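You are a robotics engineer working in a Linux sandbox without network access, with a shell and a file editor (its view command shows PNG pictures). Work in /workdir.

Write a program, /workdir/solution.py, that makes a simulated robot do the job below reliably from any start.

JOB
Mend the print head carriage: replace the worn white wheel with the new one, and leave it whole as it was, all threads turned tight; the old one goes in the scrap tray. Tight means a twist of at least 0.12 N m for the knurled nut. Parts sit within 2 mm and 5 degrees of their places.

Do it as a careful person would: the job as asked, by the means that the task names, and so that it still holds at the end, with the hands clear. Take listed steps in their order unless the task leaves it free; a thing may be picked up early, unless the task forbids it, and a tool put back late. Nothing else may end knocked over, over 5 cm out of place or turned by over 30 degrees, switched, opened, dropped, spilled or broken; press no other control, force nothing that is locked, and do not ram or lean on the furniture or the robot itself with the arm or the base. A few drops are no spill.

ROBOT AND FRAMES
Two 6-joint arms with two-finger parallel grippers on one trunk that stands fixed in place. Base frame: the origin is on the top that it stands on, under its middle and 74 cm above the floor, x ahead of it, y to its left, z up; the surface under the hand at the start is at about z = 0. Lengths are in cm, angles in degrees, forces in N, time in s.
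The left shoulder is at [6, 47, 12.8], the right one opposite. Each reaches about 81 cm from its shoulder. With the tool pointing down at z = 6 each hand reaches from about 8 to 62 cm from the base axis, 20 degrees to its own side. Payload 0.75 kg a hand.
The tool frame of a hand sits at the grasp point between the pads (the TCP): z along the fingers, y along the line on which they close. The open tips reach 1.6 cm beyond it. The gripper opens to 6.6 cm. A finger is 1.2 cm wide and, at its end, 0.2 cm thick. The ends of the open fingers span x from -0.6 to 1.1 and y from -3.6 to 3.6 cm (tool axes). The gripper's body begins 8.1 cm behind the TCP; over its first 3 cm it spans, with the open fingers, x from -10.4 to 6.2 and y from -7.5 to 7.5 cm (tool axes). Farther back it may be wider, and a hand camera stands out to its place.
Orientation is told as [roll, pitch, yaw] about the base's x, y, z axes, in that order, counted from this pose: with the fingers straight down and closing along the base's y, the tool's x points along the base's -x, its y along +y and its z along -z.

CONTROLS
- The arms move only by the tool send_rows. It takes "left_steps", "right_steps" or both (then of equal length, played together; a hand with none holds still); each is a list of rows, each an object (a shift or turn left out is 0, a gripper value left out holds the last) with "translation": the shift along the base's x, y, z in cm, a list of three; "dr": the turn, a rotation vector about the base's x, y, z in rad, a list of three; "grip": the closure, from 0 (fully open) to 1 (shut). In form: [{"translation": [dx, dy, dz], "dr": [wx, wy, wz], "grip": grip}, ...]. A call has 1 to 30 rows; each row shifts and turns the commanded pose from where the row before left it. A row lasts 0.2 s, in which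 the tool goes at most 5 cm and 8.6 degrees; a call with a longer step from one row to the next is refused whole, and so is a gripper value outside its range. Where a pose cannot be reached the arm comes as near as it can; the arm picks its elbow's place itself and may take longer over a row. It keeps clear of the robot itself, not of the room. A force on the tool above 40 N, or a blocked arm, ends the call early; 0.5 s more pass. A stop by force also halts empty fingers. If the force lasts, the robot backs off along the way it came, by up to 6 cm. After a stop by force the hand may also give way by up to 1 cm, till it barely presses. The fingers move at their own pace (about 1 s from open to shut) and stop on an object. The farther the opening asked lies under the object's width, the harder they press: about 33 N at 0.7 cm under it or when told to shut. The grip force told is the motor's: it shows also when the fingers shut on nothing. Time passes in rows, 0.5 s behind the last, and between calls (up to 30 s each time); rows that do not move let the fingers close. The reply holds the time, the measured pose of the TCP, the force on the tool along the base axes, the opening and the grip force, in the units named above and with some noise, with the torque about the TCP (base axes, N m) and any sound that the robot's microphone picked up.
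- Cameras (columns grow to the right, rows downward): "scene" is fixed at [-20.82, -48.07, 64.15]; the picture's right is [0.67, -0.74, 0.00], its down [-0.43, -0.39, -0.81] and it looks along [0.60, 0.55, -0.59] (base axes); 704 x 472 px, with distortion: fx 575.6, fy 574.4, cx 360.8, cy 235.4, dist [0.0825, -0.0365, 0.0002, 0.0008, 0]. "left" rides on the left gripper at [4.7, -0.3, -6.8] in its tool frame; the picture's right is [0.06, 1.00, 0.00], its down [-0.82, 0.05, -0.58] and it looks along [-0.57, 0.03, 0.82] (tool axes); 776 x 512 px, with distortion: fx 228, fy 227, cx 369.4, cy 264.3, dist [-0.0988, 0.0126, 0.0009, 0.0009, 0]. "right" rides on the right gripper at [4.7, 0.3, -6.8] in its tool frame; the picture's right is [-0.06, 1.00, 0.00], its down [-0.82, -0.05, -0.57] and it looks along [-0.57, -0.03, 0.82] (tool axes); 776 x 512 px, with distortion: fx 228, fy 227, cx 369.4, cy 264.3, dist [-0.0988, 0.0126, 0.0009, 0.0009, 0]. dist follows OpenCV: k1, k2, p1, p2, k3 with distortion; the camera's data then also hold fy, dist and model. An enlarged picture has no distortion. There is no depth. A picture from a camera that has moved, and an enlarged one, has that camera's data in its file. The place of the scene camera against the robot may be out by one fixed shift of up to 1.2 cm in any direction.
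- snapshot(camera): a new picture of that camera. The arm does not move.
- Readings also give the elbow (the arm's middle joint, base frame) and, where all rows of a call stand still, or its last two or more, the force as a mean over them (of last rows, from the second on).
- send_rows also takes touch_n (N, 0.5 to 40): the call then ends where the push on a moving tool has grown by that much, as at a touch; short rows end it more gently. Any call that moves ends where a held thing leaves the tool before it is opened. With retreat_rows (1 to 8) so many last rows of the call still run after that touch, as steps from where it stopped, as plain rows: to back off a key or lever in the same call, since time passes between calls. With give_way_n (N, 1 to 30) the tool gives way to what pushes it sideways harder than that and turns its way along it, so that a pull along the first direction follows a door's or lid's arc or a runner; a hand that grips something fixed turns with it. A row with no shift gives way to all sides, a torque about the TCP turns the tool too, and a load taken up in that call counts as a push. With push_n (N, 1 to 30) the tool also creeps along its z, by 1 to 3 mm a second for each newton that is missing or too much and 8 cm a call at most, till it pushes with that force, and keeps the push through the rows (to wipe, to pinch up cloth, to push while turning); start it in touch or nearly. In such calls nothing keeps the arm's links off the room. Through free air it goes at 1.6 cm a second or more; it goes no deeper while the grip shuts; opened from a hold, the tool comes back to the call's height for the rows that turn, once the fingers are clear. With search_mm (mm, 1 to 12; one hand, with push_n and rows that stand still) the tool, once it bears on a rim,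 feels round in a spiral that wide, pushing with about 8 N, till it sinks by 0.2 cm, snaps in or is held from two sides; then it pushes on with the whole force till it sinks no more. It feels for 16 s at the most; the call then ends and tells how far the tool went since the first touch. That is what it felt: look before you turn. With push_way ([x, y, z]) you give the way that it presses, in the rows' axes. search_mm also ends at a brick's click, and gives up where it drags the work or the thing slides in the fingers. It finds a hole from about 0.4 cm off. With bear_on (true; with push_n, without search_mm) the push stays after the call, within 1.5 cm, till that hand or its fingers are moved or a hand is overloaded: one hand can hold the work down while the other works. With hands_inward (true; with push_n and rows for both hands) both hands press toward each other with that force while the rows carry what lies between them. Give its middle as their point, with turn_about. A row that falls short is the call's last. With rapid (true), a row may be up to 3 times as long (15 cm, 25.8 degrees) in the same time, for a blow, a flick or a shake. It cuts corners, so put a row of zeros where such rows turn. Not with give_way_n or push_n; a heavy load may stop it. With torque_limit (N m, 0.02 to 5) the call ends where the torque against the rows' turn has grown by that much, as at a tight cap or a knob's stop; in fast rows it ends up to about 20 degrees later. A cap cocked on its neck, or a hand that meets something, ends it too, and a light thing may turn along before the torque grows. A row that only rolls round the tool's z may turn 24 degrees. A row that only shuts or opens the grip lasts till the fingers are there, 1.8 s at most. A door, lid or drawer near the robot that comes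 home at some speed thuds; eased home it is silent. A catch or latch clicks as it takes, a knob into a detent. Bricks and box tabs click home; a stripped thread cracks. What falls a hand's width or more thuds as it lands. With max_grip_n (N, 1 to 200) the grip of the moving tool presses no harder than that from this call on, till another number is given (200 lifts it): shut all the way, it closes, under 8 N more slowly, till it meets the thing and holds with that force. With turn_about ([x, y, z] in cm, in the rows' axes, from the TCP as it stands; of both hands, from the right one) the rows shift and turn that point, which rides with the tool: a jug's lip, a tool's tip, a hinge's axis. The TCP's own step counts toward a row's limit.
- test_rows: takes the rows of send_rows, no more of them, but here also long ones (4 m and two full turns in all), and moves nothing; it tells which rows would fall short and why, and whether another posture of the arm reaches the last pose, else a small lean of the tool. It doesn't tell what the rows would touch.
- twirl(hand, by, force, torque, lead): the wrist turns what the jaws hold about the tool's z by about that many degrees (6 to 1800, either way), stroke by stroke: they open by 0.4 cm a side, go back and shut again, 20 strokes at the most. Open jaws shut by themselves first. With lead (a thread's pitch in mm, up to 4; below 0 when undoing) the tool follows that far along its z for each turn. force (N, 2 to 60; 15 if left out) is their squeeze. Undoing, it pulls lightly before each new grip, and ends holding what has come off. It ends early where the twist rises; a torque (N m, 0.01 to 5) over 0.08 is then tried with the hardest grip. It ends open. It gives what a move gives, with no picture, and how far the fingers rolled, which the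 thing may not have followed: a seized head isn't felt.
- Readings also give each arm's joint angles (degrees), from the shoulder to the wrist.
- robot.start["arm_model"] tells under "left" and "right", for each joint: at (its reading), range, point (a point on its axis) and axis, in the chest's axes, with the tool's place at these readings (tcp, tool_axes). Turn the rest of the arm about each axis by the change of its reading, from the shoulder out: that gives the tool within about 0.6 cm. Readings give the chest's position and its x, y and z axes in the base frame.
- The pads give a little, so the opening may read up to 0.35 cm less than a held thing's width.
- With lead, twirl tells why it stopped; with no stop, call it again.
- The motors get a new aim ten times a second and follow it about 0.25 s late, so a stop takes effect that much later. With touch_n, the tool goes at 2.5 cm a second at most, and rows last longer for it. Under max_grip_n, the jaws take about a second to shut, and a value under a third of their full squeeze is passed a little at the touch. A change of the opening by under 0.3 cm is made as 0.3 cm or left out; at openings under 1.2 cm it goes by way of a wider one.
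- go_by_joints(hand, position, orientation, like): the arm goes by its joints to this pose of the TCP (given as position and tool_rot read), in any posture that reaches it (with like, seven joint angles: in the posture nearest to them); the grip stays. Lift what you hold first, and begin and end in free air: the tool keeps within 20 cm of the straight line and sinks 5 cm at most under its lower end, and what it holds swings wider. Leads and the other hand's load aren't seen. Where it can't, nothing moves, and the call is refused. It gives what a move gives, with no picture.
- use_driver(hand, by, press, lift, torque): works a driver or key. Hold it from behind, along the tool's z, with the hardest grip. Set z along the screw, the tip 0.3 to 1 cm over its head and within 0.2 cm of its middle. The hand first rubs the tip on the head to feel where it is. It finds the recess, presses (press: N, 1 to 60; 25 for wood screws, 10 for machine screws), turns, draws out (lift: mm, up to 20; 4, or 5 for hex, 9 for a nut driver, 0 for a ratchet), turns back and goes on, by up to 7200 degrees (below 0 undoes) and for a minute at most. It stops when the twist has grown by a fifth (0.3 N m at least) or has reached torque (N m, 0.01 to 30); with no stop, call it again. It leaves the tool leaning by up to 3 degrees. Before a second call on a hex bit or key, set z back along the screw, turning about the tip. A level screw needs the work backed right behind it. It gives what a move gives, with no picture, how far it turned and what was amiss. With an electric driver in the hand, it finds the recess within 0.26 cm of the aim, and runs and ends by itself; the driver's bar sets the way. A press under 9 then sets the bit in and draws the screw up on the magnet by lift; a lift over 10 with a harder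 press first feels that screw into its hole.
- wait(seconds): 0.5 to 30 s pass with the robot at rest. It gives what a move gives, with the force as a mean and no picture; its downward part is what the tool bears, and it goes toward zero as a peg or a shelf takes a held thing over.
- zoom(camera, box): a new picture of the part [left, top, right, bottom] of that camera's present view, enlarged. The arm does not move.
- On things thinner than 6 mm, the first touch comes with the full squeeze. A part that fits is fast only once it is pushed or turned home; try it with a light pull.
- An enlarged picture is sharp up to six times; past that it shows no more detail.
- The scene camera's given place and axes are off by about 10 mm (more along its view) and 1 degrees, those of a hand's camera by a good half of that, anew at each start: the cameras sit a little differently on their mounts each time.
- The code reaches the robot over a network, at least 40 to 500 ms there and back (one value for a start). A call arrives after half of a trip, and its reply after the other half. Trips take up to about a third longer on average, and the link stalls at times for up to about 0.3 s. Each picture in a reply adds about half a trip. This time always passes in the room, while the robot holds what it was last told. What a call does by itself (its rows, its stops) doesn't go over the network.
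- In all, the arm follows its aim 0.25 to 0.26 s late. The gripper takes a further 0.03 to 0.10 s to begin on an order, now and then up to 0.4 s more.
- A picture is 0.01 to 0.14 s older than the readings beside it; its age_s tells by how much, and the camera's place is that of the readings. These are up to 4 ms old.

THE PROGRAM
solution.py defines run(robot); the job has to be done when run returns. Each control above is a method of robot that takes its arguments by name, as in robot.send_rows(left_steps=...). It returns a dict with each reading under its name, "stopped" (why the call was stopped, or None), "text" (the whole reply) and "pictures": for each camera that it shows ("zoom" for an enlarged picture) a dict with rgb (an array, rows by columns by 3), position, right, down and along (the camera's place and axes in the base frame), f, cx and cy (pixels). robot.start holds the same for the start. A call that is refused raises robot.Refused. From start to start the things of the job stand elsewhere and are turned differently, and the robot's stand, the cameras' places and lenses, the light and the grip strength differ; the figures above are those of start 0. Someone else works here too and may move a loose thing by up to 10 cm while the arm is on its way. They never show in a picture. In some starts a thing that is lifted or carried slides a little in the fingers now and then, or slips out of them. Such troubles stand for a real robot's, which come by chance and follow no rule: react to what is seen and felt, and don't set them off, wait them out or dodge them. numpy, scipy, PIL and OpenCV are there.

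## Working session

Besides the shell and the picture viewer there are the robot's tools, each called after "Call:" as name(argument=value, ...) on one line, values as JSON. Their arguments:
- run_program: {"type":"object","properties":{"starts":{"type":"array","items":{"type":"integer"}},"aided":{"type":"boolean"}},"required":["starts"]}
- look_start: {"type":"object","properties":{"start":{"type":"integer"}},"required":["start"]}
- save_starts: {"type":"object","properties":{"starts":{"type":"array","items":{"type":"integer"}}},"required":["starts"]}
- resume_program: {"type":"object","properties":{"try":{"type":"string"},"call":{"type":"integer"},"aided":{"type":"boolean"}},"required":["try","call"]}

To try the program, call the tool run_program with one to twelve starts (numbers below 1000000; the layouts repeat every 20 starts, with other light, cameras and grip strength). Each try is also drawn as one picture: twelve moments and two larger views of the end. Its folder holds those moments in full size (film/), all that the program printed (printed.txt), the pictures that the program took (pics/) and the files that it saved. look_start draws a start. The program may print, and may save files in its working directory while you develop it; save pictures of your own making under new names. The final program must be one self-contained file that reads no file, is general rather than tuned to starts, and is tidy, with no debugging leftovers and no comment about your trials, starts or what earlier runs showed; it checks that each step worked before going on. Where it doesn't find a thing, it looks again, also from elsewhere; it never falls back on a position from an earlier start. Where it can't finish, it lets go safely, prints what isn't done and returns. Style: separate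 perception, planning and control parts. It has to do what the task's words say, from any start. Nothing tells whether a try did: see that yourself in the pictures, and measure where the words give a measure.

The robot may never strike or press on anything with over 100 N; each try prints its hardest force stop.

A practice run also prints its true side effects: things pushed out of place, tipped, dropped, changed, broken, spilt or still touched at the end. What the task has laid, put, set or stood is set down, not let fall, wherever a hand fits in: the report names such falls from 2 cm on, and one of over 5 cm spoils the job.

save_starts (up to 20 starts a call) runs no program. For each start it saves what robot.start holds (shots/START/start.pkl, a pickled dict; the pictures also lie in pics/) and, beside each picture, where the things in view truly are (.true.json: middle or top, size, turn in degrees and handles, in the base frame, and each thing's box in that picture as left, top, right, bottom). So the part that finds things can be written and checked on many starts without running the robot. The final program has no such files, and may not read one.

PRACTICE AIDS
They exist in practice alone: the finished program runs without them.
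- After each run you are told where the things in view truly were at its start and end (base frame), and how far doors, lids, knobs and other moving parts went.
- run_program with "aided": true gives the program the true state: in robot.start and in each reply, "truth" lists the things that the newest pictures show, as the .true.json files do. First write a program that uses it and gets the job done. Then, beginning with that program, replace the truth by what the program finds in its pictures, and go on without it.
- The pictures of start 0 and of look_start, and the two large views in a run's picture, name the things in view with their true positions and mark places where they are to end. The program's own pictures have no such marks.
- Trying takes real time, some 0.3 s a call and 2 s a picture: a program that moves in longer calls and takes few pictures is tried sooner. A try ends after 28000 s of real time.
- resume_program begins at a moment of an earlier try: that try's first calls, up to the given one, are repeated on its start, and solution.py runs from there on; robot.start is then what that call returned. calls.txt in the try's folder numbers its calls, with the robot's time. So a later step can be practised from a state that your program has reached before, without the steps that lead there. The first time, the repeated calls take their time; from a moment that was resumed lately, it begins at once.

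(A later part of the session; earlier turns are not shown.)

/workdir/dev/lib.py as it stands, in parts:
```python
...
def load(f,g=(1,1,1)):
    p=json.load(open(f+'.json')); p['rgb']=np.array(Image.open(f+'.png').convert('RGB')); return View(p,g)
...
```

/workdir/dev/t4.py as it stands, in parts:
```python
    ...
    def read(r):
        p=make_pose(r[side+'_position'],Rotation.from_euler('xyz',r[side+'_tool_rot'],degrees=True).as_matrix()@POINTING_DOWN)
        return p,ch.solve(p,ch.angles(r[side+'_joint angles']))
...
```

```bash
cd /workdir; cat src/20_fit.py src/25_find.py
```

```text
# ----------------------------------------------------------------------------
# Perception: pictures and model fitting
# ----------------------------------------------------------------------------

class View:
    """A picture without distortion; `read` is its camera's pose by the readings."""

    def __init__(self, picture, gains=(1, 1, 1)):
        rgb, self.f = picture["rgb"], float(picture["f"])
        self.centre = np.array([picture["cx"], picture["cy"]], float)
        if picture.get("dist") is not None:
            cx, cy = self.centre
            lens = np.array([[self.f, 0, cx], [0, picture["fy"], cy], [0, 0, 1]])
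            plain = np.array([[self.f, 0, cx], [0, self.f, cy], [0, 0, 1]])
            rgb = cv2.undistort(rgb, lens, np.array(picture["dist"], float), None, plain)
        self.rgb = rgb * np.array(gains, np.float32)
        self.size = np.array(rgb.shape[1::-1])
        #DEV
        self.marks = []
        #END
        axes = np.array([picture["right"], picture["down"], picture["along"]], float).T
        self.read = make_pose(picture["position"], Rotation.from_matrix(axes).as_matrix())

    def pixels(self, points):
        """Pixels of points given in the camera's frame."""
        return self.centre + self.f * points[..., :2] / np.maximum(points[..., 2:], 1e-3)

    def rays(self, pixels):
        flat = (np.asarray(pixels, float) - self.centre) / self.f
        return np.concatenate([flat, np.ones_like(flat[..., :1])], axis=-1)

    def holds(self, pixels, margin=0):
        return np.all((pixels >= margin) & (pixels <= self.size - 1 - margin), axis=-1)

    def colours(self, pixels):
        grid = np.asarray(pixels, np.float32)
        return cv2.remap(self.rgb, grid[..., 0], grid[..., 1], cv2.INTER_LINEAR,
                         borderMode=cv2.BORDER_REPLICATE)


def white_balance(view):
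    """Gains that give the table, which fills the top of this view, its usual colour."""
    width, height = view.size
    table = np.median(view.rgb[:height // 3, width // 5:-width // 5].reshape(-1, 3), axis=0)
    gains = np.array(PAINT_COLOURS[TABLE]) / np.maximum(table, 1)
    return gains / gains.mean()


def tint(rgb):
    """Redness, yellowness and a damped brightness of colours."""
    rgb = np.asarray(rgb, np.float32) + 6.0
    total = rgb.sum(axis=-1)
    return np.stack([(rgb[..., 0] - rgb[..., 1]) / total, (rgb[..., 1] - rgb[..., 2]) / total,
                     0.1 * np.log(total)], axis=-1)


PAINT_TINTS = tint([PAINT_COLOURS[paint] for paint in range(len(PAINT_COLOURS))])
EDGE_TRUST = 0.1


class Stage:
    """What a view would show of some solids, given in the camera's frame."""

    def __init__(self, view, solids):
        self.view = view
        self.items = [(solid, view.pixels(solid.corners)) for solid in solids if solid.corners[:, 2].min() > 0.1]

    def cast(self, pixels):
        """Paint and depth at these pixels."""
        paint, depth = np.full(len(pixels), TABLE), np.full(len(pixels), np.inf)
        rays = self.view.rays(pixels)
        for solid, flat in self.items:
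            low, high = flat.min(axis=0), flat.max(axis=0)
            near = np.flatnonzero((pixels[:, 0] >= low[0]) & (pixels[:, 0] <= high[0])
                                  & (pixels[:, 1] >= low[1]) & (pixels[:, 1] <= high[1]))
            if not len(near):
                continue
            slope = rays[near] @ solid.faces[:, :3].T
            slope[slope == 0] = 1e-12
            reach = -solid.faces[:, 3] / slope
            enter = np.where(slope < 0, reach, -np.inf).max(axis=1)
            leave = np.where(slope > 0, reach, np.inf).min(axis=1)
            hit = (enter < leave) & (enter < depth[near])
            paint[near[hit]], depth[near[hit]] = solid.paint, enter[hit]
        return paint, depth

    def outline(self, spacing, clear=2.5):
        """Visible points on the traced outlines where two paints meet.

        Gives the points, their outward normals in the picture, and the paints inside and outside."""
        found = [(np.zeros((0, 3)), np.zeros((0, 2)), np.zeros(0, int))]
        for solid, flat in self.items:
            if not solid.traced:
                continue
            ring = cv2.convexHull(flat.astype(np.float32), returnPoints=False)[:, 0]
            ring = np.append(ring, ring[0])
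            steps = np.diff(flat[ring], axis=0)
            spans = np.linalg.norm(steps, axis=1) + 1e-9
            ends = np.cumsum(spans)
            at = np.arange(spacing / 2, ends[-1], max(spacing, ends[-1] / 1500))
            side = np.searchsorted(ends, at)
            rest = ((ends[side] - at) / spans[side])[:, None]
            points = solid.corners[ring[side]] * rest + solid.corners[ring[side + 1]] * (1 - rest)
            normals = steps[side][:, ::-1] * [1, -1] / spans[side, None]
            found.append((points, normals, np.full(len(at), solid.paint)))
        columns = [np.concatenate(column) for column in zip(*found)]
        shown = self.view.holds(self.view.pixels(columns[0]), clear + 2)
        points, normals, inner = [column[shown] for column in columns]
        probes = self.view.pixels(points) + np.array([-clear, -0.6, 0.6, clear])[:, None, None] * normals
        paint, depth = [a.reshape(4, len(points)) for a in self.cast(probes.reshape(-1, 2))]
        good = ((paint[0] == inner) & (paint[1] == inner) & (paint[2] == paint[3])
                & (paint[2] != inner) & (paint[2] != UNKNOWN)
                & (np.abs(depth[1] - points[:, 2]) < 0.5) & (depth[2] > points[:, 2] - 0.1))
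        return points[good], normals[good], inner[good], paint[2][good]


def find_edges(view, pixels, normals, inner, outer, reach):
    """Offsets along the normals to the nearest change between the two paints, and their weights."""
    width = 3
    along = np.arange(-reach - width - 1, reach + width + 2)
    lines = pixels[:, None] + along[None, :, None] * normals[:, None]
    tangents = (normals[:, ::-1] * [1, -1])[:, None]
    rgb = sum(view.colours(lines + side * tangents) for side in (-1.5, 0, 1.5)) / 3
    wanted = PAINT_TINTS[inner] - PAINT_TINTS[outer]
    contrast = np.linalg.norm(wanted, axis=1)
    level = np.einsum("nlc,nc->nl", tint(rgb), wanted / contrast[:, None] ** 2)
    spots = np.arange(width + 1, len(along) - width - 1)
    step = sum(level[:, spots - k] - level[:, spots + k] for k in range(1, width + 1)) / width
    favour = 1 - 0.35 * (along[spots] / (reach + 1.0)) ** 2
    best = np.argmax(np.minimum(step, 0.6 + 0.3 * step) * favour, axis=1)
    rows = np.arange(len(pixels))
    strength = step[rows, best]
    window = rgb[rows[:, None], spots[best][:, None] + np.arange(-width - 1, width + 2)]
    change = window[:, :2].mean(axis=1) - window[:, -2:].mean(axis=1)
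    slope = np.maximum(np.einsum("nlc,nc->nl", -np.diff(window, axis=1), change), 0) ** 2 + 1e-9
    middles = np.arange(-width - 0.5, width + 1)
    offsets = along[spots][best] + slope @ middles / slope.sum(axis=1)
    weights = np.clip((strength - 0.2) / 0.3, 0, 1)
    return offsets, weights * view.holds(pixels + offsets[:, None] * normals, width)


Fit = collections.namedtuple("Fit", "pose spread share count")


def fit_pose(view, solids, pose, leeway, others=(), search=0.15, spacing=4.0):
    """Move a body, posed in the camera's frame, until its outline lies on the picture's edges.

    `leeway` is the expected error along and about the body's own axes (cm, degrees), and `search` how
    far aside edges are sought (cm). The result holds the pose, its covariance, and the share and
    number of outline points that lie on an edge."""
    scale = view.f / max(carry(pose, corners_of(solids))[:, 2].mean(), 3.0)
    widest, finest = np.clip(search * scale, 5, 40), max(3, 0.05 * scale)
    reaches = np.geomspace(widest, finest, 2 + int(2.5 * np.log(max(widest / finest, 1)))).round().astype(int)
    prior = np.diag(1 / (np.array(leeway, float) * [1, 1, 1, *np.radians([1, 1, 1])]) ** 2)
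    hiding = placed(others, np.eye(4), traced=False)
    first, result = pose, Fit(pose, np.linalg.inv(prior), 0.0, 0)
    for reach in reaches:
        points, normals, inner, outer = Stage(view, placed(solids, pose) + hiding).outline(spacing)
        if len(points) < 8:
            return result._replace(share=0.0, count=0)
        offsets, weights = find_edges(view, view.pixels(points), normals, inner, outer, reach)
        pull = np.c_[normals, -(normals * points[:, :2]).sum(axis=1) / points[:, 2]] * view.f / points[:, 2:]
        pull = pull @ pose[:3, :3]
        slope = np.c_[pull, np.cross(carry(inverse(pose), points), pull)]
        back = gap_between(np.eye(4), inverse(pose) @ first)
        step = np.zeros(6)
        for stage in range(8):
            misses = offsets - slope @ step
            trust = EDGE_TRUST * weights / (1 + (misses / max(0.7, 0.5 * reach * 0.7 ** stage)) ** 2)
            information = (slope.T * trust) @ slope + prior
            step = np.linalg.solve(information, (slope.T * trust) @ offsets + prior @ back)
        pose = pose @ make_pose(step[:3], turn(step[3:]))
        hits = (np.abs(offsets - slope @ step) < finest / 2) & (weights > 0.3)
        result = Fit(pose, np.linalg.inv(information), float(hits.mean()), int(hits.sum()))
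    #DEV
    view.marks.append((view.pixels(points), normals, offsets, hits))
    #END
    return result


def fit_part(view, kind, pose, leeway, others, search, pivot=0.0):
    """Fit a part in whichever of its looks suits best; the leeway is about a point at the pivot's height."""
    lift = make_pose((0, 0, pivot))
    fit = max((fit_pose(view, placed(solids, inverse(lift)), pose @ lift, leeway, others, search)
               for solids in (kind.solids, kind.shaded) if solids), key=lambda fit: fit.count)
    return fit._replace(pose=fit.pose @ inverse(lift))


def colour_classes(rgb):
    """Masks of the orange, teal and red pixels."""
    redness, yellowness, _ = np.moveaxis(tint(rgb), -1, 0)
    return {ORANGE: (yellowness > 0.135) & (redness > 0.15), TEAL: redness < -0.1,
            RED: (redness > 0.27) & (yellowness < 0.08)}


def centre_on_colours(view, solids, pose, others=(), reach=120, cell=6):
    """Swing a body about the camera until its coloured areas cover those of the picture."""
    grid = np.mgrid[0:view.size[1]:cell, 0:view.size[0]:cell][::-1].transpose(1, 2, 0).astype(float)
    paint = Stage(view, placed(solids, pose) + list(others)).cast(grid.reshape(-1, 2))[0].reshape(grid.shape[:2])
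    seen, pad = colour_classes(view.rgb[::cell, ::cell]), reach // cell
    wanted = np.dstack([(paint == key) * gain for key, gain in ((ORANGE, 1), (TEAL, 2), (RED, 1))])
    shown = np.pad(np.dstack([seen[key] for key in (ORANGE, TEAL, RED)]) - 0.2, ((pad, pad), (pad, pad), (0, 0)))
    match = cv2.matchTemplate(shown.astype(np.float32), wanted.astype(np.float32), cv2.TM_CCORR)
    _, best, _, where = cv2.minMaxLoc(match)
    middle = carry(pose, corners_of(solids).mean(axis=0))
    moved = view.rays(view.pixels(middle) + (np.array(where) - pad) * cell)
    swing = turn(np.cross(middle / length(middle), moved / length(moved)))
    return make_pose(rotation=swing) @ pose, best / max(wanted.sum(), 1)


def find_fingers(view, opening, guess):
    """Pose of the tool in the camera's frame, from the dark outline of its fingers."""
    solids = fingers(opening)
    points, normals, _, _ = Stage(view, placed(solids, guess)).outline(14)
    dark = np.clip(1.7 - view.rgb.max(axis=2) / 60, 0, 1)
    pose = guess
    for span, step in ((1.7, 0.17), (0.2, 0.04)):
        blur = max(2.0, 0.6 * step * view.f / length(guess[:3, 3]))
        smooth = cv2.GaussianBlur(dark, (0, 0), blur)
        ticks = np.arange(-span, span + step / 2, step)
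        shifts = np.stack(np.meshgrid(ticks, ticks, ticks), axis=-1).reshape(-1, 3) + (pose - guess)[:3, 3]
        pixels = view.pixels(points + shifts[:, None])
        inside, outside = [cv2.remap(smooth, (pixels + side * 1.5 * blur * normals).astype(np.float32), None,
                                     cv2.INTER_LINEAR, borderMode=cv2.BORDER_REPLICATE) for side in (-1, 1)]
        pose = make_pose(shifts[np.argmax((inside - outside).sum(axis=1))]) @ guess
    return fit_pose(view, solids, pose, (0.6, 0.6, 0.6, 0.5, 0.5, 0.5), search=0.13)



# ----------------------------------------------------------------------------
# Perception: finding things on the table
# ----------------------------------------------------------------------------

CELL = 0.2
GRID = np.mgrid[0:66:CELL, -50:50:CELL].transpose(1, 2, 0)
Patch = collections.namedtuple("Patch", "cells middle area shares whole")


def disc(radius):
    size = 2 * int(round(radius / CELL)) + 1
    return cv2.getStructuringElement(cv2.MORPH_ELLIPSE, (size, size))


def grow(mask, radius):
    return cv2.dilate(mask.astype(np.uint8), disc(radius)) > 0


def shrink(mask, radius):
    return cv2.erode(mask.astype(np.uint8), disc(radius)) > 0


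class TopView:
    """A view laid out on a level plane, cell by cell of GRID; `hiding` are solids in the camera's frame."""

    def __init__(self, view, camera, height=0.0, hiding=()):
        self.view, self.camera, self.hiding = view, camera, list(hiding)
        local = carry(inverse(camera), np.dstack([GRID, np.full(GRID.shape[:2], height)]))
        pixels = view.pixels(local)
        self.seen = view.holds(pixels, 1) & (local[..., 2] > 1) & (np.linalg.norm(local, axis=-1) < 65)
        cover = np.zeros(view.rgb.shape[:2], np.uint8)
        for _, flat in Stage(view, hiding).items:
            cv2.fillConvexPoly(cover, cv2.convexHull(flat.clip(-2e4, 2e4).astype(np.int32)), 1)
        grid = pixels.clip(-9, 9999).astype(np.float32)
        self.seen &= cv2.remap(cv2.dilate(cover, np.ones((5, 5))), grid, None, cv2.INTER_NEAREST) == 0
        rgb = cv2.remap(cv2.GaussianBlur(view.rgb, (0, 0), max(0.6, view.f / 700)), grid, None, cv2.INTER_LINEAR)
        tints, usual = tint(rgb), PAINT_TINTS[TABLE]
        woody = self.seen & (np.abs(tints[..., :2] - usual[:2]).max(axis=-1) < 0.04)
        if woody.sum() > 50:
            usual = np.median(tints[woody], axis=0)
        strength = (tints[..., :2] @ usual[:2]) / (usual[:2] @ usual[:2])
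        aside = np.linalg.norm(tints[..., :2] - strength[..., None] * usual[:2], axis=-1)
        light = np.exp(10 * (tints[..., 2] - usual[2]))
        self.table = self.seen & (strength > 0.5) & (strength < 1.7) & (aside < 0.035) & (light > 0.42)
        self.paints = colour_classes(rgb)
        grey = np.linalg.norm(tints[..., :2], axis=-1) < 0.09
        self.paints[BLACK] = grey & (light < 0.6)
        self.paints[METAL] = grey & (light >= 0.6) & ~self.table

    def patches(self, paint=None, gap=0.0):
        """Connected areas of one paint, or of anything that is not table."""
        mask = self.seen & (~self.table if paint is None else self.paints[paint])
        mask = shrink(grow(mask, gap), gap) if gap else grow(shrink(mask, CELL), CELL)
        count, labels, stats, _ = cv2.connectedComponentsWithStats(mask.astype(np.uint8))
        rim = grow(~self.seen, CELL)
        found = []
        for label in np.flatnonzero(stats[1:, cv2.CC_STAT_AREA] * CELL ** 2 > 1.2) + 1:
            cells = labels == label
            shares = {key: float(area[cells].mean()) for key, area in self.paints.items()}
            found.append(Patch(GRID[cells], GRID[cells].mean(axis=0), cells.sum() * CELL ** 2, shares,
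                               not rim[cells].any()))
        return found


def rectangle_round(points):
    """Level pose of the smallest rectangle round points, with x along its long side, and its sides."""
    middle, sides, angle = cv2.minAreaRect(np.asarray(points, np.float32))
    return make_pose((*middle, 0), about_z(angle + 90 * (sides[1] > sides[0]))), sorted(sides, reverse=True)


def spot_cradle(top):
    """Places that show the cradle's orange next to the brace's teal, the best first."""
    teal = GRID[top.paints[TEAL] & top.seen]
    found = []
    for patch in top.patches(ORANGE, gap=2.0):
        near = np.linalg.norm(teal - patch.middle, axis=1) < 13
        if patch.area > 25 and near.sum() * CELL ** 2 > 4:
            found.append((patch.area, tuple(rectangle_round(patch.cells)[0][:2, 3])))
    return [np.array(place) for _, place in sorted(found, reverse=True)]


def find_assembly(view, camera, solids, place, others):
    """Fit the whole assembly, whichever way it is turned, near a place on the table."""
    trials = [centre_on_colours(view, solids, inverse(camera) @ make_pose((*place, 0), about_z(yaw)), others, 180, 10)
              for yaw in range(0, 360, 15)]
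    trials.sort(key=lambda trial: -trial[1])
    fits = [fit_pose(view, solids, pose, (3, 3, 3, 5, 5, 10), others, 1.0)
            for pose, _ in trials[:3]]
    return max(fits, key=lambda fit: fit.share)


def spot_tray(top):
    """Pose of the red tray, if most of its outline is in view."""
    for patch in top.patches(RED, gap=0.4):
        if 50 < patch.area < 150:
            guess = inverse(top.camera) @ rectangle_round(patch.cells)[0]
            fit = max((fit_pose(top.view, TRAY, guess @ make_pose(rotation=about_z(yaw)), (2, 2, 0.3, 1, 1, 15),
                                top.hiding, 1.5, spacing=3.0) for yaw in (0, 90)), key=lambda fit: fit.count)
            if fit.share > 0.65 and 3.0 * fit.count * fit.pose[2, 3] / top.view.f > 22:
                pose = top.camera @ fit.pose
                return make_pose((*pose[:2, 3], 0), about_z(heading(pose)))
    return None


def spot_dark_discs(top):
    """Places where a wheel may lie, as seen from afar."""
    return [patch.middle for patch in top.patches(gap=0.4)
            if patch.whole and 2.0 < patch.area < 6.5 and patch.shares[BLACK] + patch.shares[METAL] > 0.45]


def spot_coloured(top, kind):
    """Places that show about as much of its colour as a kind of part has."""
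    low, high = (1.6, 8.5) if kind.round else (8.0, 45.0)
    return [patch.middle for patch in top.patches(kind.paint, gap=0.4) if low < patch.area < high]


def spot_wheels(view, plane, radius, tyre, cell=0.05):
    """Points of a plane, posed in the camera's frame, that show the rings of a wheel's bearing; the best first."""
    grid = np.mgrid[-radius - 1:radius + 1:cell, -radius - 1:radius + 1:cell].transpose(1, 2, 0)
    pixels = view.pixels(carry(plane, np.dstack([grid, np.zeros(grid.shape[:2])]))).clip(-9, 9999)
    light = cv2.GaussianBlur(np.log(view.colours(pixels).sum(axis=-1) + 18), (0, 0), 0.7)
    half = int(0.95 / cell)
    reach = np.linalg.norm(np.mgrid[-half:half + 1, -half:half + 1], axis=0) * cell
    pattern = np.full(reach.shape, tyre == METAL, np.float32)
    for ring, paint in RINGS[:-1]:
        pattern[reach < ring] = paint == METAL
    mask = ((reach > 0.3) & (reach < 0.95)).astype(np.float32)
    match = cv2.matchTemplate(light, cv2.GaussianBlur(pattern, (0, 0), 0.9), cv2.TM_CCOEFF_NORMED, mask=mask)
    match = np.nan_to_num(match, posinf=0, neginf=0) * view.holds(pixels[half:-half, half:-half], 5)
    peaks = np.argwhere((match > 0.55) & (match == cv2.dilate(match, np.ones((21, 21)))))
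    return [grid[i + half, j + half] for i, j in sorted(peaks, key=lambda peak: -match[tuple(peak)])]


def resting_poses(kind, spot):
    """Poses in which a part may stand with its middle over this point."""
    if kind.round:
        return [make_pose(spot)]
    return [make_pose(spot, about_z(yaw)) @ make_pose((-1.3, 0, 0)) for yaw in range(0, 360, 20)]


def tyre_lightness(view, pose, others):
    """How light the tyre of a wheel, posed in the camera's frame, looks beside the table."""
    points = carry(pose, np.concatenate([circle(1.07, 0.9), circle(WHEEL_RADIUS, 0.5)]))
    pixels = view.pixels(points)
    depth = Stage(view, placed(WHEEL, pose) + list(others)).cast(pixels)[1]
    pixels = pixels[view.holds(pixels) & (depth > points[:, 2] - 0.1)]
    if len(pixels) < 6:
        return 0.0
    return float(np.median(view.colours(pixels[None]).mean(axis=-1)) / np.percentile(view.rgb.mean(axis=-1), 70))
```

```bash
cd /workdir; cat dev/hooks.py; ls dev; cat dev/again.py; cat dev/calls.py; ls runs | tail -60
```

```text
import pickle,base64,zlib,traceback
np.set_printoptions(precision=2,suppress=True,linewidth=200)
class Log:
    def __init__(s,robot): s.r=robot; s.start=robot.start; s.Refused=robot.Refused; s.calls=[]; s.n=0; s.t=0; s.states={}
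    def __getattr__(s,name):
        if name.startswith('__'): raise AttributeError(name)
        def f(**k):
            if name in('zoom','snapshot') and JOB[0] is not None: s.states[s.n+1]=freeze(JOB[0])
            r=getattr(s.r,name)(**k); s.n+=1; s.t=r.get('time',s.t)
            s.calls.append((s.n,name,k,{a:b for a,b in r.items() if a not in('pictures','text')})); return r
        return f
    def save(s): pickle.dump(({a:b for a,b in s.start.items() if a!='pictures'},s.calls),open('log.pkl','wb')); open('states.z','wb').write(zlib.compress(pickle.dumps(s.states)))
def draw(v):
    im=np.ascontiguousarray(v.rgb.clip(0,255).astype(np.uint8)[:,:,::-1])
    for px,n,off,hit in v.marks:
        for p,h in zip(px,hit): cv2.circle(im,tuple(np.round(p*16).astype(int)),12,(0,255,0) if h else (255,0,255),-1,cv2.LINE_AA,4)
    return im
NOTES=[]; ROBOT=[None]; JOB=[None]
def note(*a,view=None):
    r=ROBOT[0]; line='%d %.0fs '%(r.n,r.t)+' '.join('%.2f'%x if isinstance(x,(float,np.floating)) else str(x) for x in a)
    NOTES.append(line); open('notes.txt','a').write(line+'\n')
    if view is not None:
        view.tag=getattr(view,'tag',None) or 'v%04d_%s.jpg'%(r.n,a[0].split()[0]); cv2.imwrite(view.tag,draw(view))
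def deg(g): return np.r_[g[:3]*10,np.degrees(g[3:])].round(1)
def show_map(b):
    im=np.zeros(GRID.shape[:2]+(3,),np.uint8); im[b.bare]=(110,150,180)
    for x,y,z in b.tops(np.array([30,0]),99): cv2.circle(im,(int((y+50)/CELL),int(x/CELL)),1,(255-int(z*9),0,int(z*9)),-1)
    cv2.imwrite('map%04d.png'%ROBOT[0].n,im[::-1,::-1])
def truth_near(reply,pose):
    t=reply.get('truth')
    if not t: return ''
    t=t if isinstance(t,list) else sum(t.values(),[])
    t=[x for x in t if x['name'] in('wheel','worn white wheel','knurled nut','wheel brace')]
    if not t: return ''
    x=min(t,key=lambda x:length(np.array(x['centre'])-pose[:3,3]-[0,0,.6]))
    return '<%s %s y%s t%s>'%(x['name'][-5:],x['centre'],x['yaw'],x['tilt'])
KINDS=[NUTS,WHEELS,WORN_WHEELS,BRACES]
def freeze(job):
    b=job.bench; P=lambda p:dict(vars(p),kind=[k is p.kind for k in KINDS].index(True))
    return dict(parts=[P(p) for p in b.parts],bench={k:v for k,v in vars(b).items() if k not in('nuts','wheels','brace','spare','parts','worn')},
      arms=[dict({k:v for k,v in vars(a).items() if k not in('robot','reply','lens','chain')},chain=vars(a.chain),lens=dict(a.lens,rgb=a.lens['rgb'].shape)) for a in job.arms],
      arm=job.arms.index(job.arm) if job.arm else None,worn=b.parts.index(b.worn) if b.worn else None,n=ROBOT[0].n)
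def thaw(d,robot):
    job=Worker.__new__(Worker); job.bench=b=Bench(); job.eyes=Eyes(b); vars(b).update(d['bench']); job.arms=[]
    for p,v in zip(b.parts,d['parts']): vars(p).update(v,kind=KINDS[v['kind']])
    for v in d['arms']:
        a=Arm.__new__(Arm); vars(a).update(v); a.chain=Kinematics.__new__(Kinematics); vars(a.chain).update(v['chain']); a.lens['rgb']=np.zeros(v['lens']['rgb'],np.uint8); a.robot=robot; job.arms.append(a)
        if a.side+'_position' in robot.start: a.note(robot.start)
    job.arm=job.arms[d['arm']] if d['arm'] is not None else None; b.worn=b.parts[d['worn']] if d['worn'] is not None else None; robot.n=d['n']
    return job
STATE=None; STOP=None
class Enough(Exception): pass
def checkpoint(what):
    open('state%04d.txt'%ROBOT[0].n,'wb').write(base64.b64encode(zlib.compress(pickle.dumps(freeze(JOB[0]))))); note('===',what)
    if STOP and what.startswith(STOP): raise Enough()
def adopt(bench,worker):
    JOB[0]=thaw(pickle.loads(zlib.decompress(base64.b64decode(STATE))),ROBOT[0]) if STATE else worker
    return JOB[0].bench,JOB[0]
_run=run; _Worker_init=Worker.__init__
def run(robot):
    robot=ROBOT[0]=Log(robot)
    if STATE: Worker.__init__=Worker.survey=lambda *a:None
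    try: _run(robot); note('=== end')
    except Enough: print('enough')
    except Exception as e:
        note(traceback.format_exc()); print('CRASH',repr(e))
    finally: robot.save()
_res.py
again.py
an1.pkl
an1.py
an2.py
an3.py
an4.py
ba0.py
ba1.py
build.py
calls.py
cmd.py
cmd2.py
e1.py
e2.py
e3.py
e4.py
ebase.py
exp1.py
exp2.py
exp_head.py
he.pkl
hooks.py
kin.py
lib.py
list.py
model0.py
mont.py
plot.py
res.py
steps.py
sub.py
t1.py
t2.py
t20.py
t21.py
t22.py
t23.py
t24.py
t25.py
t26.py
t27.py
t28.py
t3.py
t4.py
t5.py
t6.py
t_he.py
t_top.py
tight.py
tr.py
truth.py
x1.py
x2.py
x3.py
"""Offline: job state and picture at a zoom/snapshot call of a run."""
import json,sys,os,pickle,glob,zlib
from PIL import Image
for f in sorted(glob.glob('/workdir/src/*.py')): exec(compile(open(f).read(),f,'exec'))
exec(open('/workdir/dev/hooks.py').read())
def note(*a,view=None):
    if not QUIET[0]: print(' '.join('%.2f'%x if isinstance(x,(float,np.floating)) else str(x) for x in a))
    if view is not None: LASTVIEW[0]=view
LASTVIEW=[None]; QUIET=[False]
class Fake:
    def __init__(s,pic): s.pic=pic; s.start={}; s.n=0; s.t=0
    def zoom(s,**k): return {'pictures':{'zoom':s.pic}}
    def snapshot(s,camera): return {'pictures':{camera:s.pic}}
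_C={}
def run_data(d):
    if d not in _C:
        calls=pickle.load(open(d+'/log.pkl','rb'))[1]; states=pickle.loads(zlib.decompress(open(d+'/states.z','rb').read()))
        z=[c[0] for c in calls if c[1]=='zoom']; zp=sorted(glob.glob(d+'/pics/*_zoom.png'),key=lambda f:int(os.path.basename(f).split('_')[0]))
        files=dict(zip(z,zp[len(zp)-len(z):]))
        for side in('left','right'):
            z=[c[0] for c in calls if c[1]=='snapshot' and c[2]['camera']==side]; zp=sorted(glob.glob(d+'/pics/*_%s.png'%side),key=lambda f:int(os.path.basename(f).split('_')[0]))
            files.update(zip(z,zp[len(zp)-len(z):]))
        _C[d]=({c[0]:c for c in calls},states,files)
    return _C[d]
def at(d,n):
    calls,states,files=run_data(d); f=files[n][:-4]
    p=json.load(open(f+'.json')); p['rgb']=np.array(Image.open(f+'.png').convert('RGB'))
    robot=ROBOT[0]=Fake(p); job=thaw(copy.deepcopy(states[n]),robot)
    side=calls[n][2]['camera']; arm=[a for a in job.arms if a.side==side][0]
    return job,arm,View(p,arm.gains)
def looks(d,word):
    return [int(l.split()[0]) for l in open(d+'/notes.txt') if word in l and l[0].isdigit()]
import sys,pickle,numpy as np
np.set_printoptions(precision=2,suppress=True,linewidth=220)
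st,calls=pickle.load(open(sys.argv[1]+'/log.pkl','rb')); a,b=int(sys.argv[2]),int(sys.argv[3])
for n,name,k,r in calls:
    if not a<=n<=b or name!='send_rows': continue
    side='left' if 'left_steps' in k else 'right'; rows=k[side+'_steps']
    t=np.sum([x.get('translation',[0,0,0]) for x in rows],0); d=np.degrees(np.sum([x.get('dr',[0,0,0]) for x in rows],0))
    tr=''
    if len(sys.argv)>4:
        T=r.get('truth') or []; T=T if isinstance(T,list) else sum(T.values(),[])
        tr=[(x['centre'],x['tilt']) for x in T if sys.argv[4] in x['name']]
    print(n,'%.0f'%r['time'],side[0],len(rows),t,d.round(1),rows[-1].get('grip',''),'->',r[side+'_position'],r[side+'_tool_rot'],np.array(r[side+'_joint angles'])[[0,1,3,4,5,6]],'w',r[side+'_grip_width'],'F',r[side+'_ft_force'],r['stopped'] or '',r.get('sound',''),tr)
010_start5
011_start1
011_start40
011_start5
011_start9
012_start1
012_start40
012_start5
012_start9
013_start5
014_start1
014_start5
014_start9
015_start5
016_start5
017_start1
017_start40
017_start5
017_start9
018_start5
019_start42
019_start43
019_start44
019_start46
019_start47
019_start48
019_start50
019_start51
019_start53
019_start57
019_start58
019_start59
020_start49
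020_start52
020_start54
020_start55
020_start56
020_start61
020_start65
020_start69
020_start72
020_start74
020_start75
020_start76
021_start100
021_start101
021_start102
021_start103
021_start104
021_start105
021_start106
021_start107
021_start108
021_start110
021_start111
021_start113
022_start49
022_start55
022_start56
022_start74
```

```bash
cd /workdir; cat > dev/t29.py <<'E'
import sys,glob,pickle,zlib,numpy as np
np.set_printoptions(precision=1,suppress=True,linewidth=200)
for d in sorted(sum([glob.glob(a) for a in sys.argv[1:]],[])):
    try: S=pickle.loads(zlib.decompress(open(d+'/states.z','rb').read()))
    except Exception as e: continue
    mx=np.zeros(6); first=None
    for n in sorted(S):
        for a in S[n]['arms']:
            s=np.abs(a['sag']-[0,-1.2,0,0,0,0]); mx=np.maximum(mx,s)
            if s.max()>3.2 and first is None: first=(n,a['side'],a['sag'],a['joints'])
    print(d,mx,first or '')
E
python3 dev/t29.py 'runs/019*' 'runs/020*'
```

```text
runs/019_start42 [0.4 0.9 1.9 0.3 0.9 0.3] 
runs/019_start43 [0.9 1.2 1.9 0.3 0.7 0.6] 
runs/019_start44 [0.4 1.2 1.6 0.4 0.5 0.4] 
runs/019_start46 [0.5 1.3 1.7 0.2 0.8 0.9] 
runs/019_start47 [1.  1.1 1.8 0.2 0.5 1.1] 
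runs/019_start48 [1.1 1.1 1.5 0.3 0.4 0.4] 
runs/019_start50 [0.2 0.9 1.8 0.2 1.6 0.3] 
runs/019_start51 [0.4 1.  1.  0.3 0.4 0.3] 
runs/019_start53 [ 0.2 14.3 31.6  0.2 10.9  0.4] (348, 'right', array([  0.1,  13.1, -31.6,  -0.1,  10.9,   0.1]), array([  67.9,   44.9,   42.2,    1.9,   70.6, -110.1]))
runs/019_start57 [0.4 1.1 1.1 0.3 0.5 0.4] 
runs/019_start58 [ 0.4 17.6 35.9  0.3 11.4  2.6] (397, 'left', array([  0. ,  16.4, -35.9,  -0.2,  11.4,   2.6]), array([ 68.3,  49.7,  47. , -22.8,  74.4, -71.5]))
runs/019_start59 [ 0.4 11.9 24.5  0.4  8.4  0.9] (428, 'right', array([  0. ,  10.7, -24.5,  -0.4,   8.4,  -0.9]), array([ 89.3,  53.5,  35.5, -13. ,  89.2, -91.3]))
runs/020_start49 [0.7 1.3 2.  0.3 0.6 0.7] 
runs/020_start52 [0.5 0.9 1.3 0.4 0.4 0.4] 
runs/020_start54 [0.5 0.9 2.6 0.3 1.  0.7] 
runs/020_start55 [0.3 1.3 1.4 0.2 0.5 0.7] 
runs/020_start56 [0.9 1.1 2.  0.3 1.1 0.6] 
runs/020_start61 [0.3 1.  1.7 0.2 0.8 0.7] 
runs/020_start65 [0.3 1.1 1.3 0.3 0.8 0.7] 
runs/020_start69 [0.6 0.9 1.7 0.3 0.7 0.7] 
runs/020_start72 [0.5 1.2 1.6 0.2 0.6 0.4] 
runs/020_start74 [0.5 1.1 2.4 0.3 0.6 0.6] 
runs/020_start75 [0.5 0.7 1.1 0.2 0.4 0.9] 
runs/020_start76 [ 0.8 18.9 38.5  0.4 12.8  2.1] (416, 'left', array([ -0. ,  17.7, -38.5,   0.4,  12.8,   2.1]), array([ 74.9,  47.4,  49.6, -18.3,  65.2, -49.5]))
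```

```bash
cd /workdir; for r in "019_start53 338 356" "020_start76 405 424"; do set -- $r; echo == $1; awk -v a=$2 -v b=$3 '$1>=a-8 && $1<=b' runs/$1/notes.txt | cut -c1-200; python3 dev/calls.py runs/$1 $2 $3; done
```

```text
== 019_start53
331 453s inspect 0.81 0.91 inn [-0.2 -0.4  0.4  0.3 -0.1 -0.1] car [ 0.3  0.4  0.  -0.   0.1 -0.2] up 0.06
331 453s   up 7.32 [-0.7 -0.1  0.  -0.1  0.2 -0. ]
333 454s inspect 0.82 0.92 inn [ 0.7 -0.3 -0.1  0.1  0.7 -0.5] car [-0.4  0.   1.  -0.4  0.7 -0.2] up 0.13
333 454s   up 7.67 [-0.8  0.2 -0.  -0.1  0.4 -0.1]
335 455s inspect 0.82 0.94 inn [ 0.8 -0.6 -0.1  0.2  0.6 -0.4] car [-0.5  0.1  1.  -0.5  0.7 -0.2] up 0.14
335 455s   up 8.11 [-0.9  0.3  0.   0.   0.1  0. ]
337 456s inspect 0.81 0.83 inn [ 0.8 -0.1  0.   0.2  0.5 -0.3] car [ 0.2  0.2  0.1 -0.   0.1 -0.2] up 0.10
337 456s   up 8.53 [-0.8 -0.   0.   0.1  0.1  0.3]
339 457s inspect 0.84 0.96 inn [ 1.2 -0.4  0.1  0.1  0.6 -0.4] car [-0.8 -0.1  1.2 -0.6  0.9 -0.2] up 0.17
339 457s   up 8.96 [-0.8  0.7 -0.   0.2  0.2 -0.1]
341 458s inspect 0.83 0.81 inn [ 0.8 -0.3 -0.1  0.2  0.5 -0.2] car [ 0.   0.   0.  -0.   0.1 -0.4] up 0.12
341 458s   up 9.61 [ 0.6  1.1 -0.   0.2 -0.2 -0. ]
343 459s inspect 0.84 0.79 inn [ 1.  -0.4 -0.2  0.1  0.5 -0.1] car [-0.1  0.   0.  -0.   0.1 -0.6] up 0.12
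343 459s   up 10.14 [ 0.7  1.  -0.   0.6  0.1  0.3]
343 459s === scrap the worn wheel
345 462s scan [30.67 13.29] tray [30.46 13.2 ]
348 472s scan [30.46 13.2 ] tray [30.58 13.22]
349 472s held the worn wheel 0.90 387 [-0.1  0.1 -0.5  0.3 -1.5  0. ] [0.22 0.01 1.59] 1.46
349 472s lay the worn wheel right [30.33 13.2   2.14] -178.61 16.10 room 0.48 spare 1.78
355 483s down [ 1.6  3.3  3.2 -0.6  0.2 -0.2] <wheel [30.2, 12.7, 1.3] y91.0 t14>
338 457 r 1 [-0.05  0.04  0.43] [-0.  -0.  -0.8]  -> [26.5, -5.42, 10.68] [-1.8, 3.4, -1.3] [62.8 25.3 77.7  2.3 80.1 63.6] w 2.28 F [-1.9, -1.4, -6.3]   
340 458 r 1 [-0.11  0.04  0.43] [ 0.  -0.   0.7]  -> [26.66, -5.39, 11.32] [-1.8, 2.9, -1.2] [62.8 25.1 76.9  1.9 80.9 63.6] w 2.28 F [0.6, 0.9, -3.7]   
342 459 r 1 [ 0.04 -0.13  0.55] [-0.1  0.1  0.4]  -> [26.66, -5.38, 11.86] [-1.4, 3.2, -0.8] [62.7 24.8 76.3  2.2 81.7 63. ] w 2.28 F [-0.4, 0.8, -5.2]   
344 462 r 12 [ 5.16 15.81  8.25] [ 31.2  -4.5 -33.3]  -> [32.2, 10.41, 20.7] [30.9, 6.4, -31.9] [64.8 37.8 42.9  2.2 67.9 98.1] w 2.28 F [-5.9, -12.3, -4.2]   
346 469 r 30 [-4.55 -3.8  -6.52] [-18.6 -23.6 163.2]  -> [27.62, 6.66, 13.62] [-7.2, 5.8, 127.4] [ 71.1  54.6  20.   -9.1 102.5 -58.9] w 2.28 F [-1.5, -5.1, -3.0]   
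347 472 r 10 [ 1.64  4.68 -0.03] [11.5 -9.  50.2]  -> [29.1, 11.59, 12.87] [-21.7, 5.7, 176.6] [  67.9   45.    42.1    1.8   70.6 -110. ] w 2.28 F [6.9, 19.6, 2.7]   
350 474 r 5 [ 2.26  2.83 -8.53] [-4.4  0.   0.2]  -> [31.34, 14.01, 5.59] [-18.5, 6.4, 177.5] [  67.2   65.    16.6    0.6   78.8 -111.4] w 2.28 F [-2.7, -9.6, -0.2]   
351 477 r 8 [-0.31 -0.41 -0.35] [-1.8  0.5  0.7]  -> [31.14, 13.51, 4.66] [-16.5, 5.7, 178.3] [  67.2   65.8   16.4    0.7   80.3 -111.9] w 2.28 F [-0.2, -0.6, -1.6]   
352 478 r 6 [-0.61 -1.07 -0.87] [-2.4  1.3 -0.9]  -> [30.63, 12.41, 2.95] [-13.1, 4.5, 178.0] [  67.3   64.2   22.3    0.5   79.6 -111.3] w 2.28 F [7.9, 17.3, -2.2]   
353 480 r 7 [ 0.11 -0.88 -1.74] [-0.8  0.2  0.5]  -> [30.37, 11.85, 2.16] [-13.2, 4.6, 178.5] [  67.3   59.7   32.8    0.6   73.6 -111.8] w 2.28 F [6.3, 18.3, 1.7]   
354 482 r 3 [ 0.11 -0.05 -0.  ] [ 0.1  0.3 -1.1]  -> [30.32, 11.8, 2.17] [-13.3, 4.2, 177.8] [  67.3   59.3   33.4    0.7   73.4 -111.2] w 2.28 F [7.0, 16.6, 1.9]   
355 483 r 3 [-0.19  0.08 -0.  ] [-0.1 -0.3  1.2]  -> [30.36, 11.72, 2.27] [-13.1, 4.3, 178.2] [  67.3   59.4   33.     0.7   73.8 -111.5] w 2.28 F [3.9, 11.2, 1.3]   
356 484 r 1 [0.02 0.17 0.26] [-0.9  0.6 -0.4]  -> [30.42, 11.91, 3.03] [-12.6, 4.2, 178.2] [  67.3   61.5   27.3    0.6   77.9 -111.5] w 2.28 F [-6.8, -17.1, -0.5]   
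== 020_start76
398 498s inspect 1.00 0.95 inn [-0.2 -0.  -0.2  0.1 -0.1  0. ] car [-0.1 -0.3  0.3  0.  -0.   0.1] up 0.10
398 498s   up 10.30 [-0.3  0.3  0.  -0.4 -0.2  0. ]
398 498s === scrap the worn wheel
400 500s scan [33.47 11.95] tray [33.37 11.99]
402 502s scan [33.37 11.99] tray [33.31 11.92]
403 502s held the worn wheel 0.85 357 [ 0.1  0.  -0.7  0.1 -1.1  0. ] [0.26 0.   1.65] 1.27
403 502s lay the worn wheel left [33.6  11.88  2.04] -8.79 1.27 room 0.83 spare 14.81
406 508s down [ 0.9 -1.1  1.1 -0.4 -0.4  0.2] <wheel [33.5, 11.9, 0.9] y-97.0 t1>
410 512s examine the worn wheel 0.93 232 [33.45 11.8   0.55]
410 512s === pick up the new wheel
413 517s scan [ 28.22 -11.64] tray None
414 517s examine the new wheel 0.96 321 [ 28.38 -11.64   0.06]
416 523s examine the new wheel 0.78 254 [ 28.28 -11.73   0.15]
416 523s pick the new wheel left [ 27.93 -11.53   2.07] -30.00 24.00 room -1.77 spare 3.64
421 530s examine failed the new wheel []
421 530s TROUBLE pick up the new wheel the new wheel has moved
422 533s === find the new wheel
405 506 l 3 [ 0.09  0.24 -1.31] [0.  0.1 1.1]  -> [33.63, 11.69, 3.28] [-1.2, 0.2, -9.0] [51.5 25.2 92.9  1.2 61.2 41.9] w 2.29 F [0.6, -1.7, 2.3]   
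406 508 l 6 [-0.19 -0.15 -1.71] [ 0.1  0.  -0.4]  -> [33.68, 11.63, 2.17] [-1.3, 0.0, -8.8] [51.5 26.3 93.6  1.1 59.4 42.1] w 2.29 F [0.4, -1.7, 13.5]   
407 509 l 1 [ 0.28 -0.28  1.24] [-1.1 -0.9 -0. ]  -> [33.7, 11.62, 2.17] [-1.3, 0.0, -8.8] [51.5 26.3 93.6  1.1 59.3 42.1] w 2.29 F [4.3, -4.7, 0.9]   
408 510 l 1 [0 0 0] [0. 0. 0.] 0.4545454545454546 -> [33.68, 11.67, 2.17] [-1.2, 0.0, -8.8] [51.5 26.3 93.6  1.1 59.4 42.1] w 3.59 F [-1.9, 3.7, 0.2]   
409 512 l 4 [ 0.07 -0.02  4.64] [-0.6 -0.6  0.5]  -> [33.65, 11.73, 5.83] [-1.1, 0.1, -8.6] [51.5 23.1 91.1  1.1 65.2 42.5] w 3.59 F [0.6, -0.4, -5.4]   
411 513 l 1 [0 0 0] [0. 0. 0.] 0.36363636363636376 -> [33.65, 11.7, 5.91] [-1.1, 0.2, -8.4] [51.5 23.  91.   1.1 65.4 42.6] w 4.18 F [0.0, -0.9, -4.6]   
412 517 l 17 [ -5.45 -22.05   7.91] [-19.4   7.6  67.8]  -> [28.49, -10.4, 14.3] [-17.0, 13.1, 57.9] [ 68.6  41.8  44.9   0.1  71.9 128.4] w 4.18 F [-6.3, 15.0, -2.6]   
415 523 l 23 [-0.46 -0.8  -7.95] [ 24.2 -32.2 -85. ]  -> [27.74, -11.44, 7.02] [-0.9, -25.0, -30.2] [ 74.8  47.3  49.7 -18.3  65.2  49.5] w 4.18 F [0.0, -2.9, 2.6]   
417 524 l 4 [ 1.21 -5.08 -1.47] [-5.5 -1.5  2.3]  -> [29.31, -16.01, 4.84] [-4.9, -28.4, -25.8] [ 74.8  63.2  24.3 -18.7  70.5  50.6] w 4.18 F [-4.5, 17.9, -0.7]   
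418 527 l 9 [-0.45  1.28  1.22] [ 2.7  0.3 -1.7]  -> [28.91, -14.91, 4.51] [-1.9, -26.4, -28.5] [ 74.8  61.1  28.2 -18.3  71.4  48.8] w 4.18 F [6.2, -21.1, -2.1]   
419 529 l 7 [-0.3   1.61 -0.25] [2.  0.7 0.2]  -> [28.55, -13.31, 4.44] [0.2, -24.8, -29.4] [ 74.9  56.6  36.8 -18.6  69.8  49.3] w 4.18 F [5.8, -23.1, -0.5]   
420 530 l 4 [-0.45  0.96 -0.22] [ 0.8  0.4 -0.6]  -> [28.08, -12.28, 4.33] [0.4, -24.2, -30.3] [ 74.9  52.7  44.4 -18.6  66.6  49.5] w 4.18 F [6.5, -20.2, -1.1]   
422 533 l 12 [-0.08  0.58  7.63] [ 1.3 -0.  -0.9]  -> [28.01, -11.89, 12.46] [1.2, -23.7, -31.4] [ 74.8  52.5  29.1 -17.1  82.   43.6] w 4.18 F [-2.6, 9.4, -4.0]   
423 537 l 16 [-10.91  47.25  14.84] [ 3.8 24.  27.8]  -> [17.35, 35.13, 29.42] [-1.8, -2.1, -1.6] [ 46.5 -36.7 109.3  -0.2 104.6  44.8] w 4.18 F [1.0, -3.3, 4.1]   
424 538 r 1 [0 0 0] [0. 0. 0.] 0.0 -> [17.09, -35.12, 27.21] [0.3, -3.3, -4.3] [ 50.  -37.8 114.3  -2.5 101.3  53.7] w 6.6 F [-0.4, -0.4, -1.9]   
```

```bash
cd /workdir; python3 - <<'E'
import pickle,numpy as np,glob
st,calls=pickle.load(open('runs/020_start76/log.pkl','rb'))
for s in('left','right'):
    m=st['arm_model'][s]; print(s,m['range'],m['at']); print(np.round(m['point'],1).tolist()); print(np.round(m['axis'],2).tolist())
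print([k for k in calls[5][3]])
E
grep -h -i "out of reach\|short" runs/022_start*/calls.txt | cut -c1-420 | head -5; grep -h -i "fell short\|falls short\|out of reach" runs/021*/calls.txt | head -3 | cut -c1-300; ls runs/021_start100 | head -20
```

```text
left [[-175.0, 175.0], [-104.0, 70.0], [0.0, 0.0], [2.0, 178.0], [-175.0, 175.0], [-105.0, 126.0], [-175.0, 175.0]] [52.13, 19.57, 0.01, 56.71, 0.04, 105.0, 51.73]
[[6.0, 47.0, -4.8], [6.0, 47.0, 0.0], [6.0, 47.0, 0.0], [15.6, 34.6, 26.3], [27.5, 19.3, 31.0], [33.5, 11.6, 33.4], [33.4, 11.8, 22.9]]
[[0.0, 0.0, -1.0], [0.79, 0.61, 0.0], [0.0, 0.0, 0.0], [0.79, 0.61, 0.0], [-0.6, 0.77, -0.24], [0.79, 0.61, -0.0], [0.01, -0.02, 1.0]]
right [[-175.0, 175.0], [-104.0, 70.0], [0.0, 0.0], [2.0, 178.0], [-175.0, 175.0], [-105.0, 126.0], [-175.0, 175.0]] [51.43, 13.81, 0.0, 70.61, 0.07, 96.89, 51.0]
[[6.0, -47.0, -4.8], [6.0, -47.0, 0.0], [6.0, -47.0, 0.0], [14.1, -36.9, 27.7], [26.5, -21.3, 29.7], [32.7, -13.5, 30.6], [32.5, -13.7, 20.2]]
[[0.0, 0.0, 1.0], [-0.78, 0.62, 0.0], [0.0, 0.0, 0.0], [-0.78, 0.62, 0.0], [0.62, 0.78, 0.1], [-0.78, 0.62, 0.0], [-0.02, -0.02, -1.0]]
['stopped', 'time', 'left_position', 'left_tool_rot', 'left_ft_force', 'left_mean force', 'left_moment', 'left_grip_width', 'left_grasp_force', 'left_joint angles', 'left_elbow', 'right_position', 'right_tool_rot', 'right_ft_force', 'right_mean force', 'right_moment', 'right_grip_width', 'right_grasp_force', 'right_joint angles', 'right_elbow', "left joints allow a turn about the tool's z of", 'chest position', 'chest axes', 'truth']
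calls.txt
film
film.png
pics
printed.txt
solution.py
```

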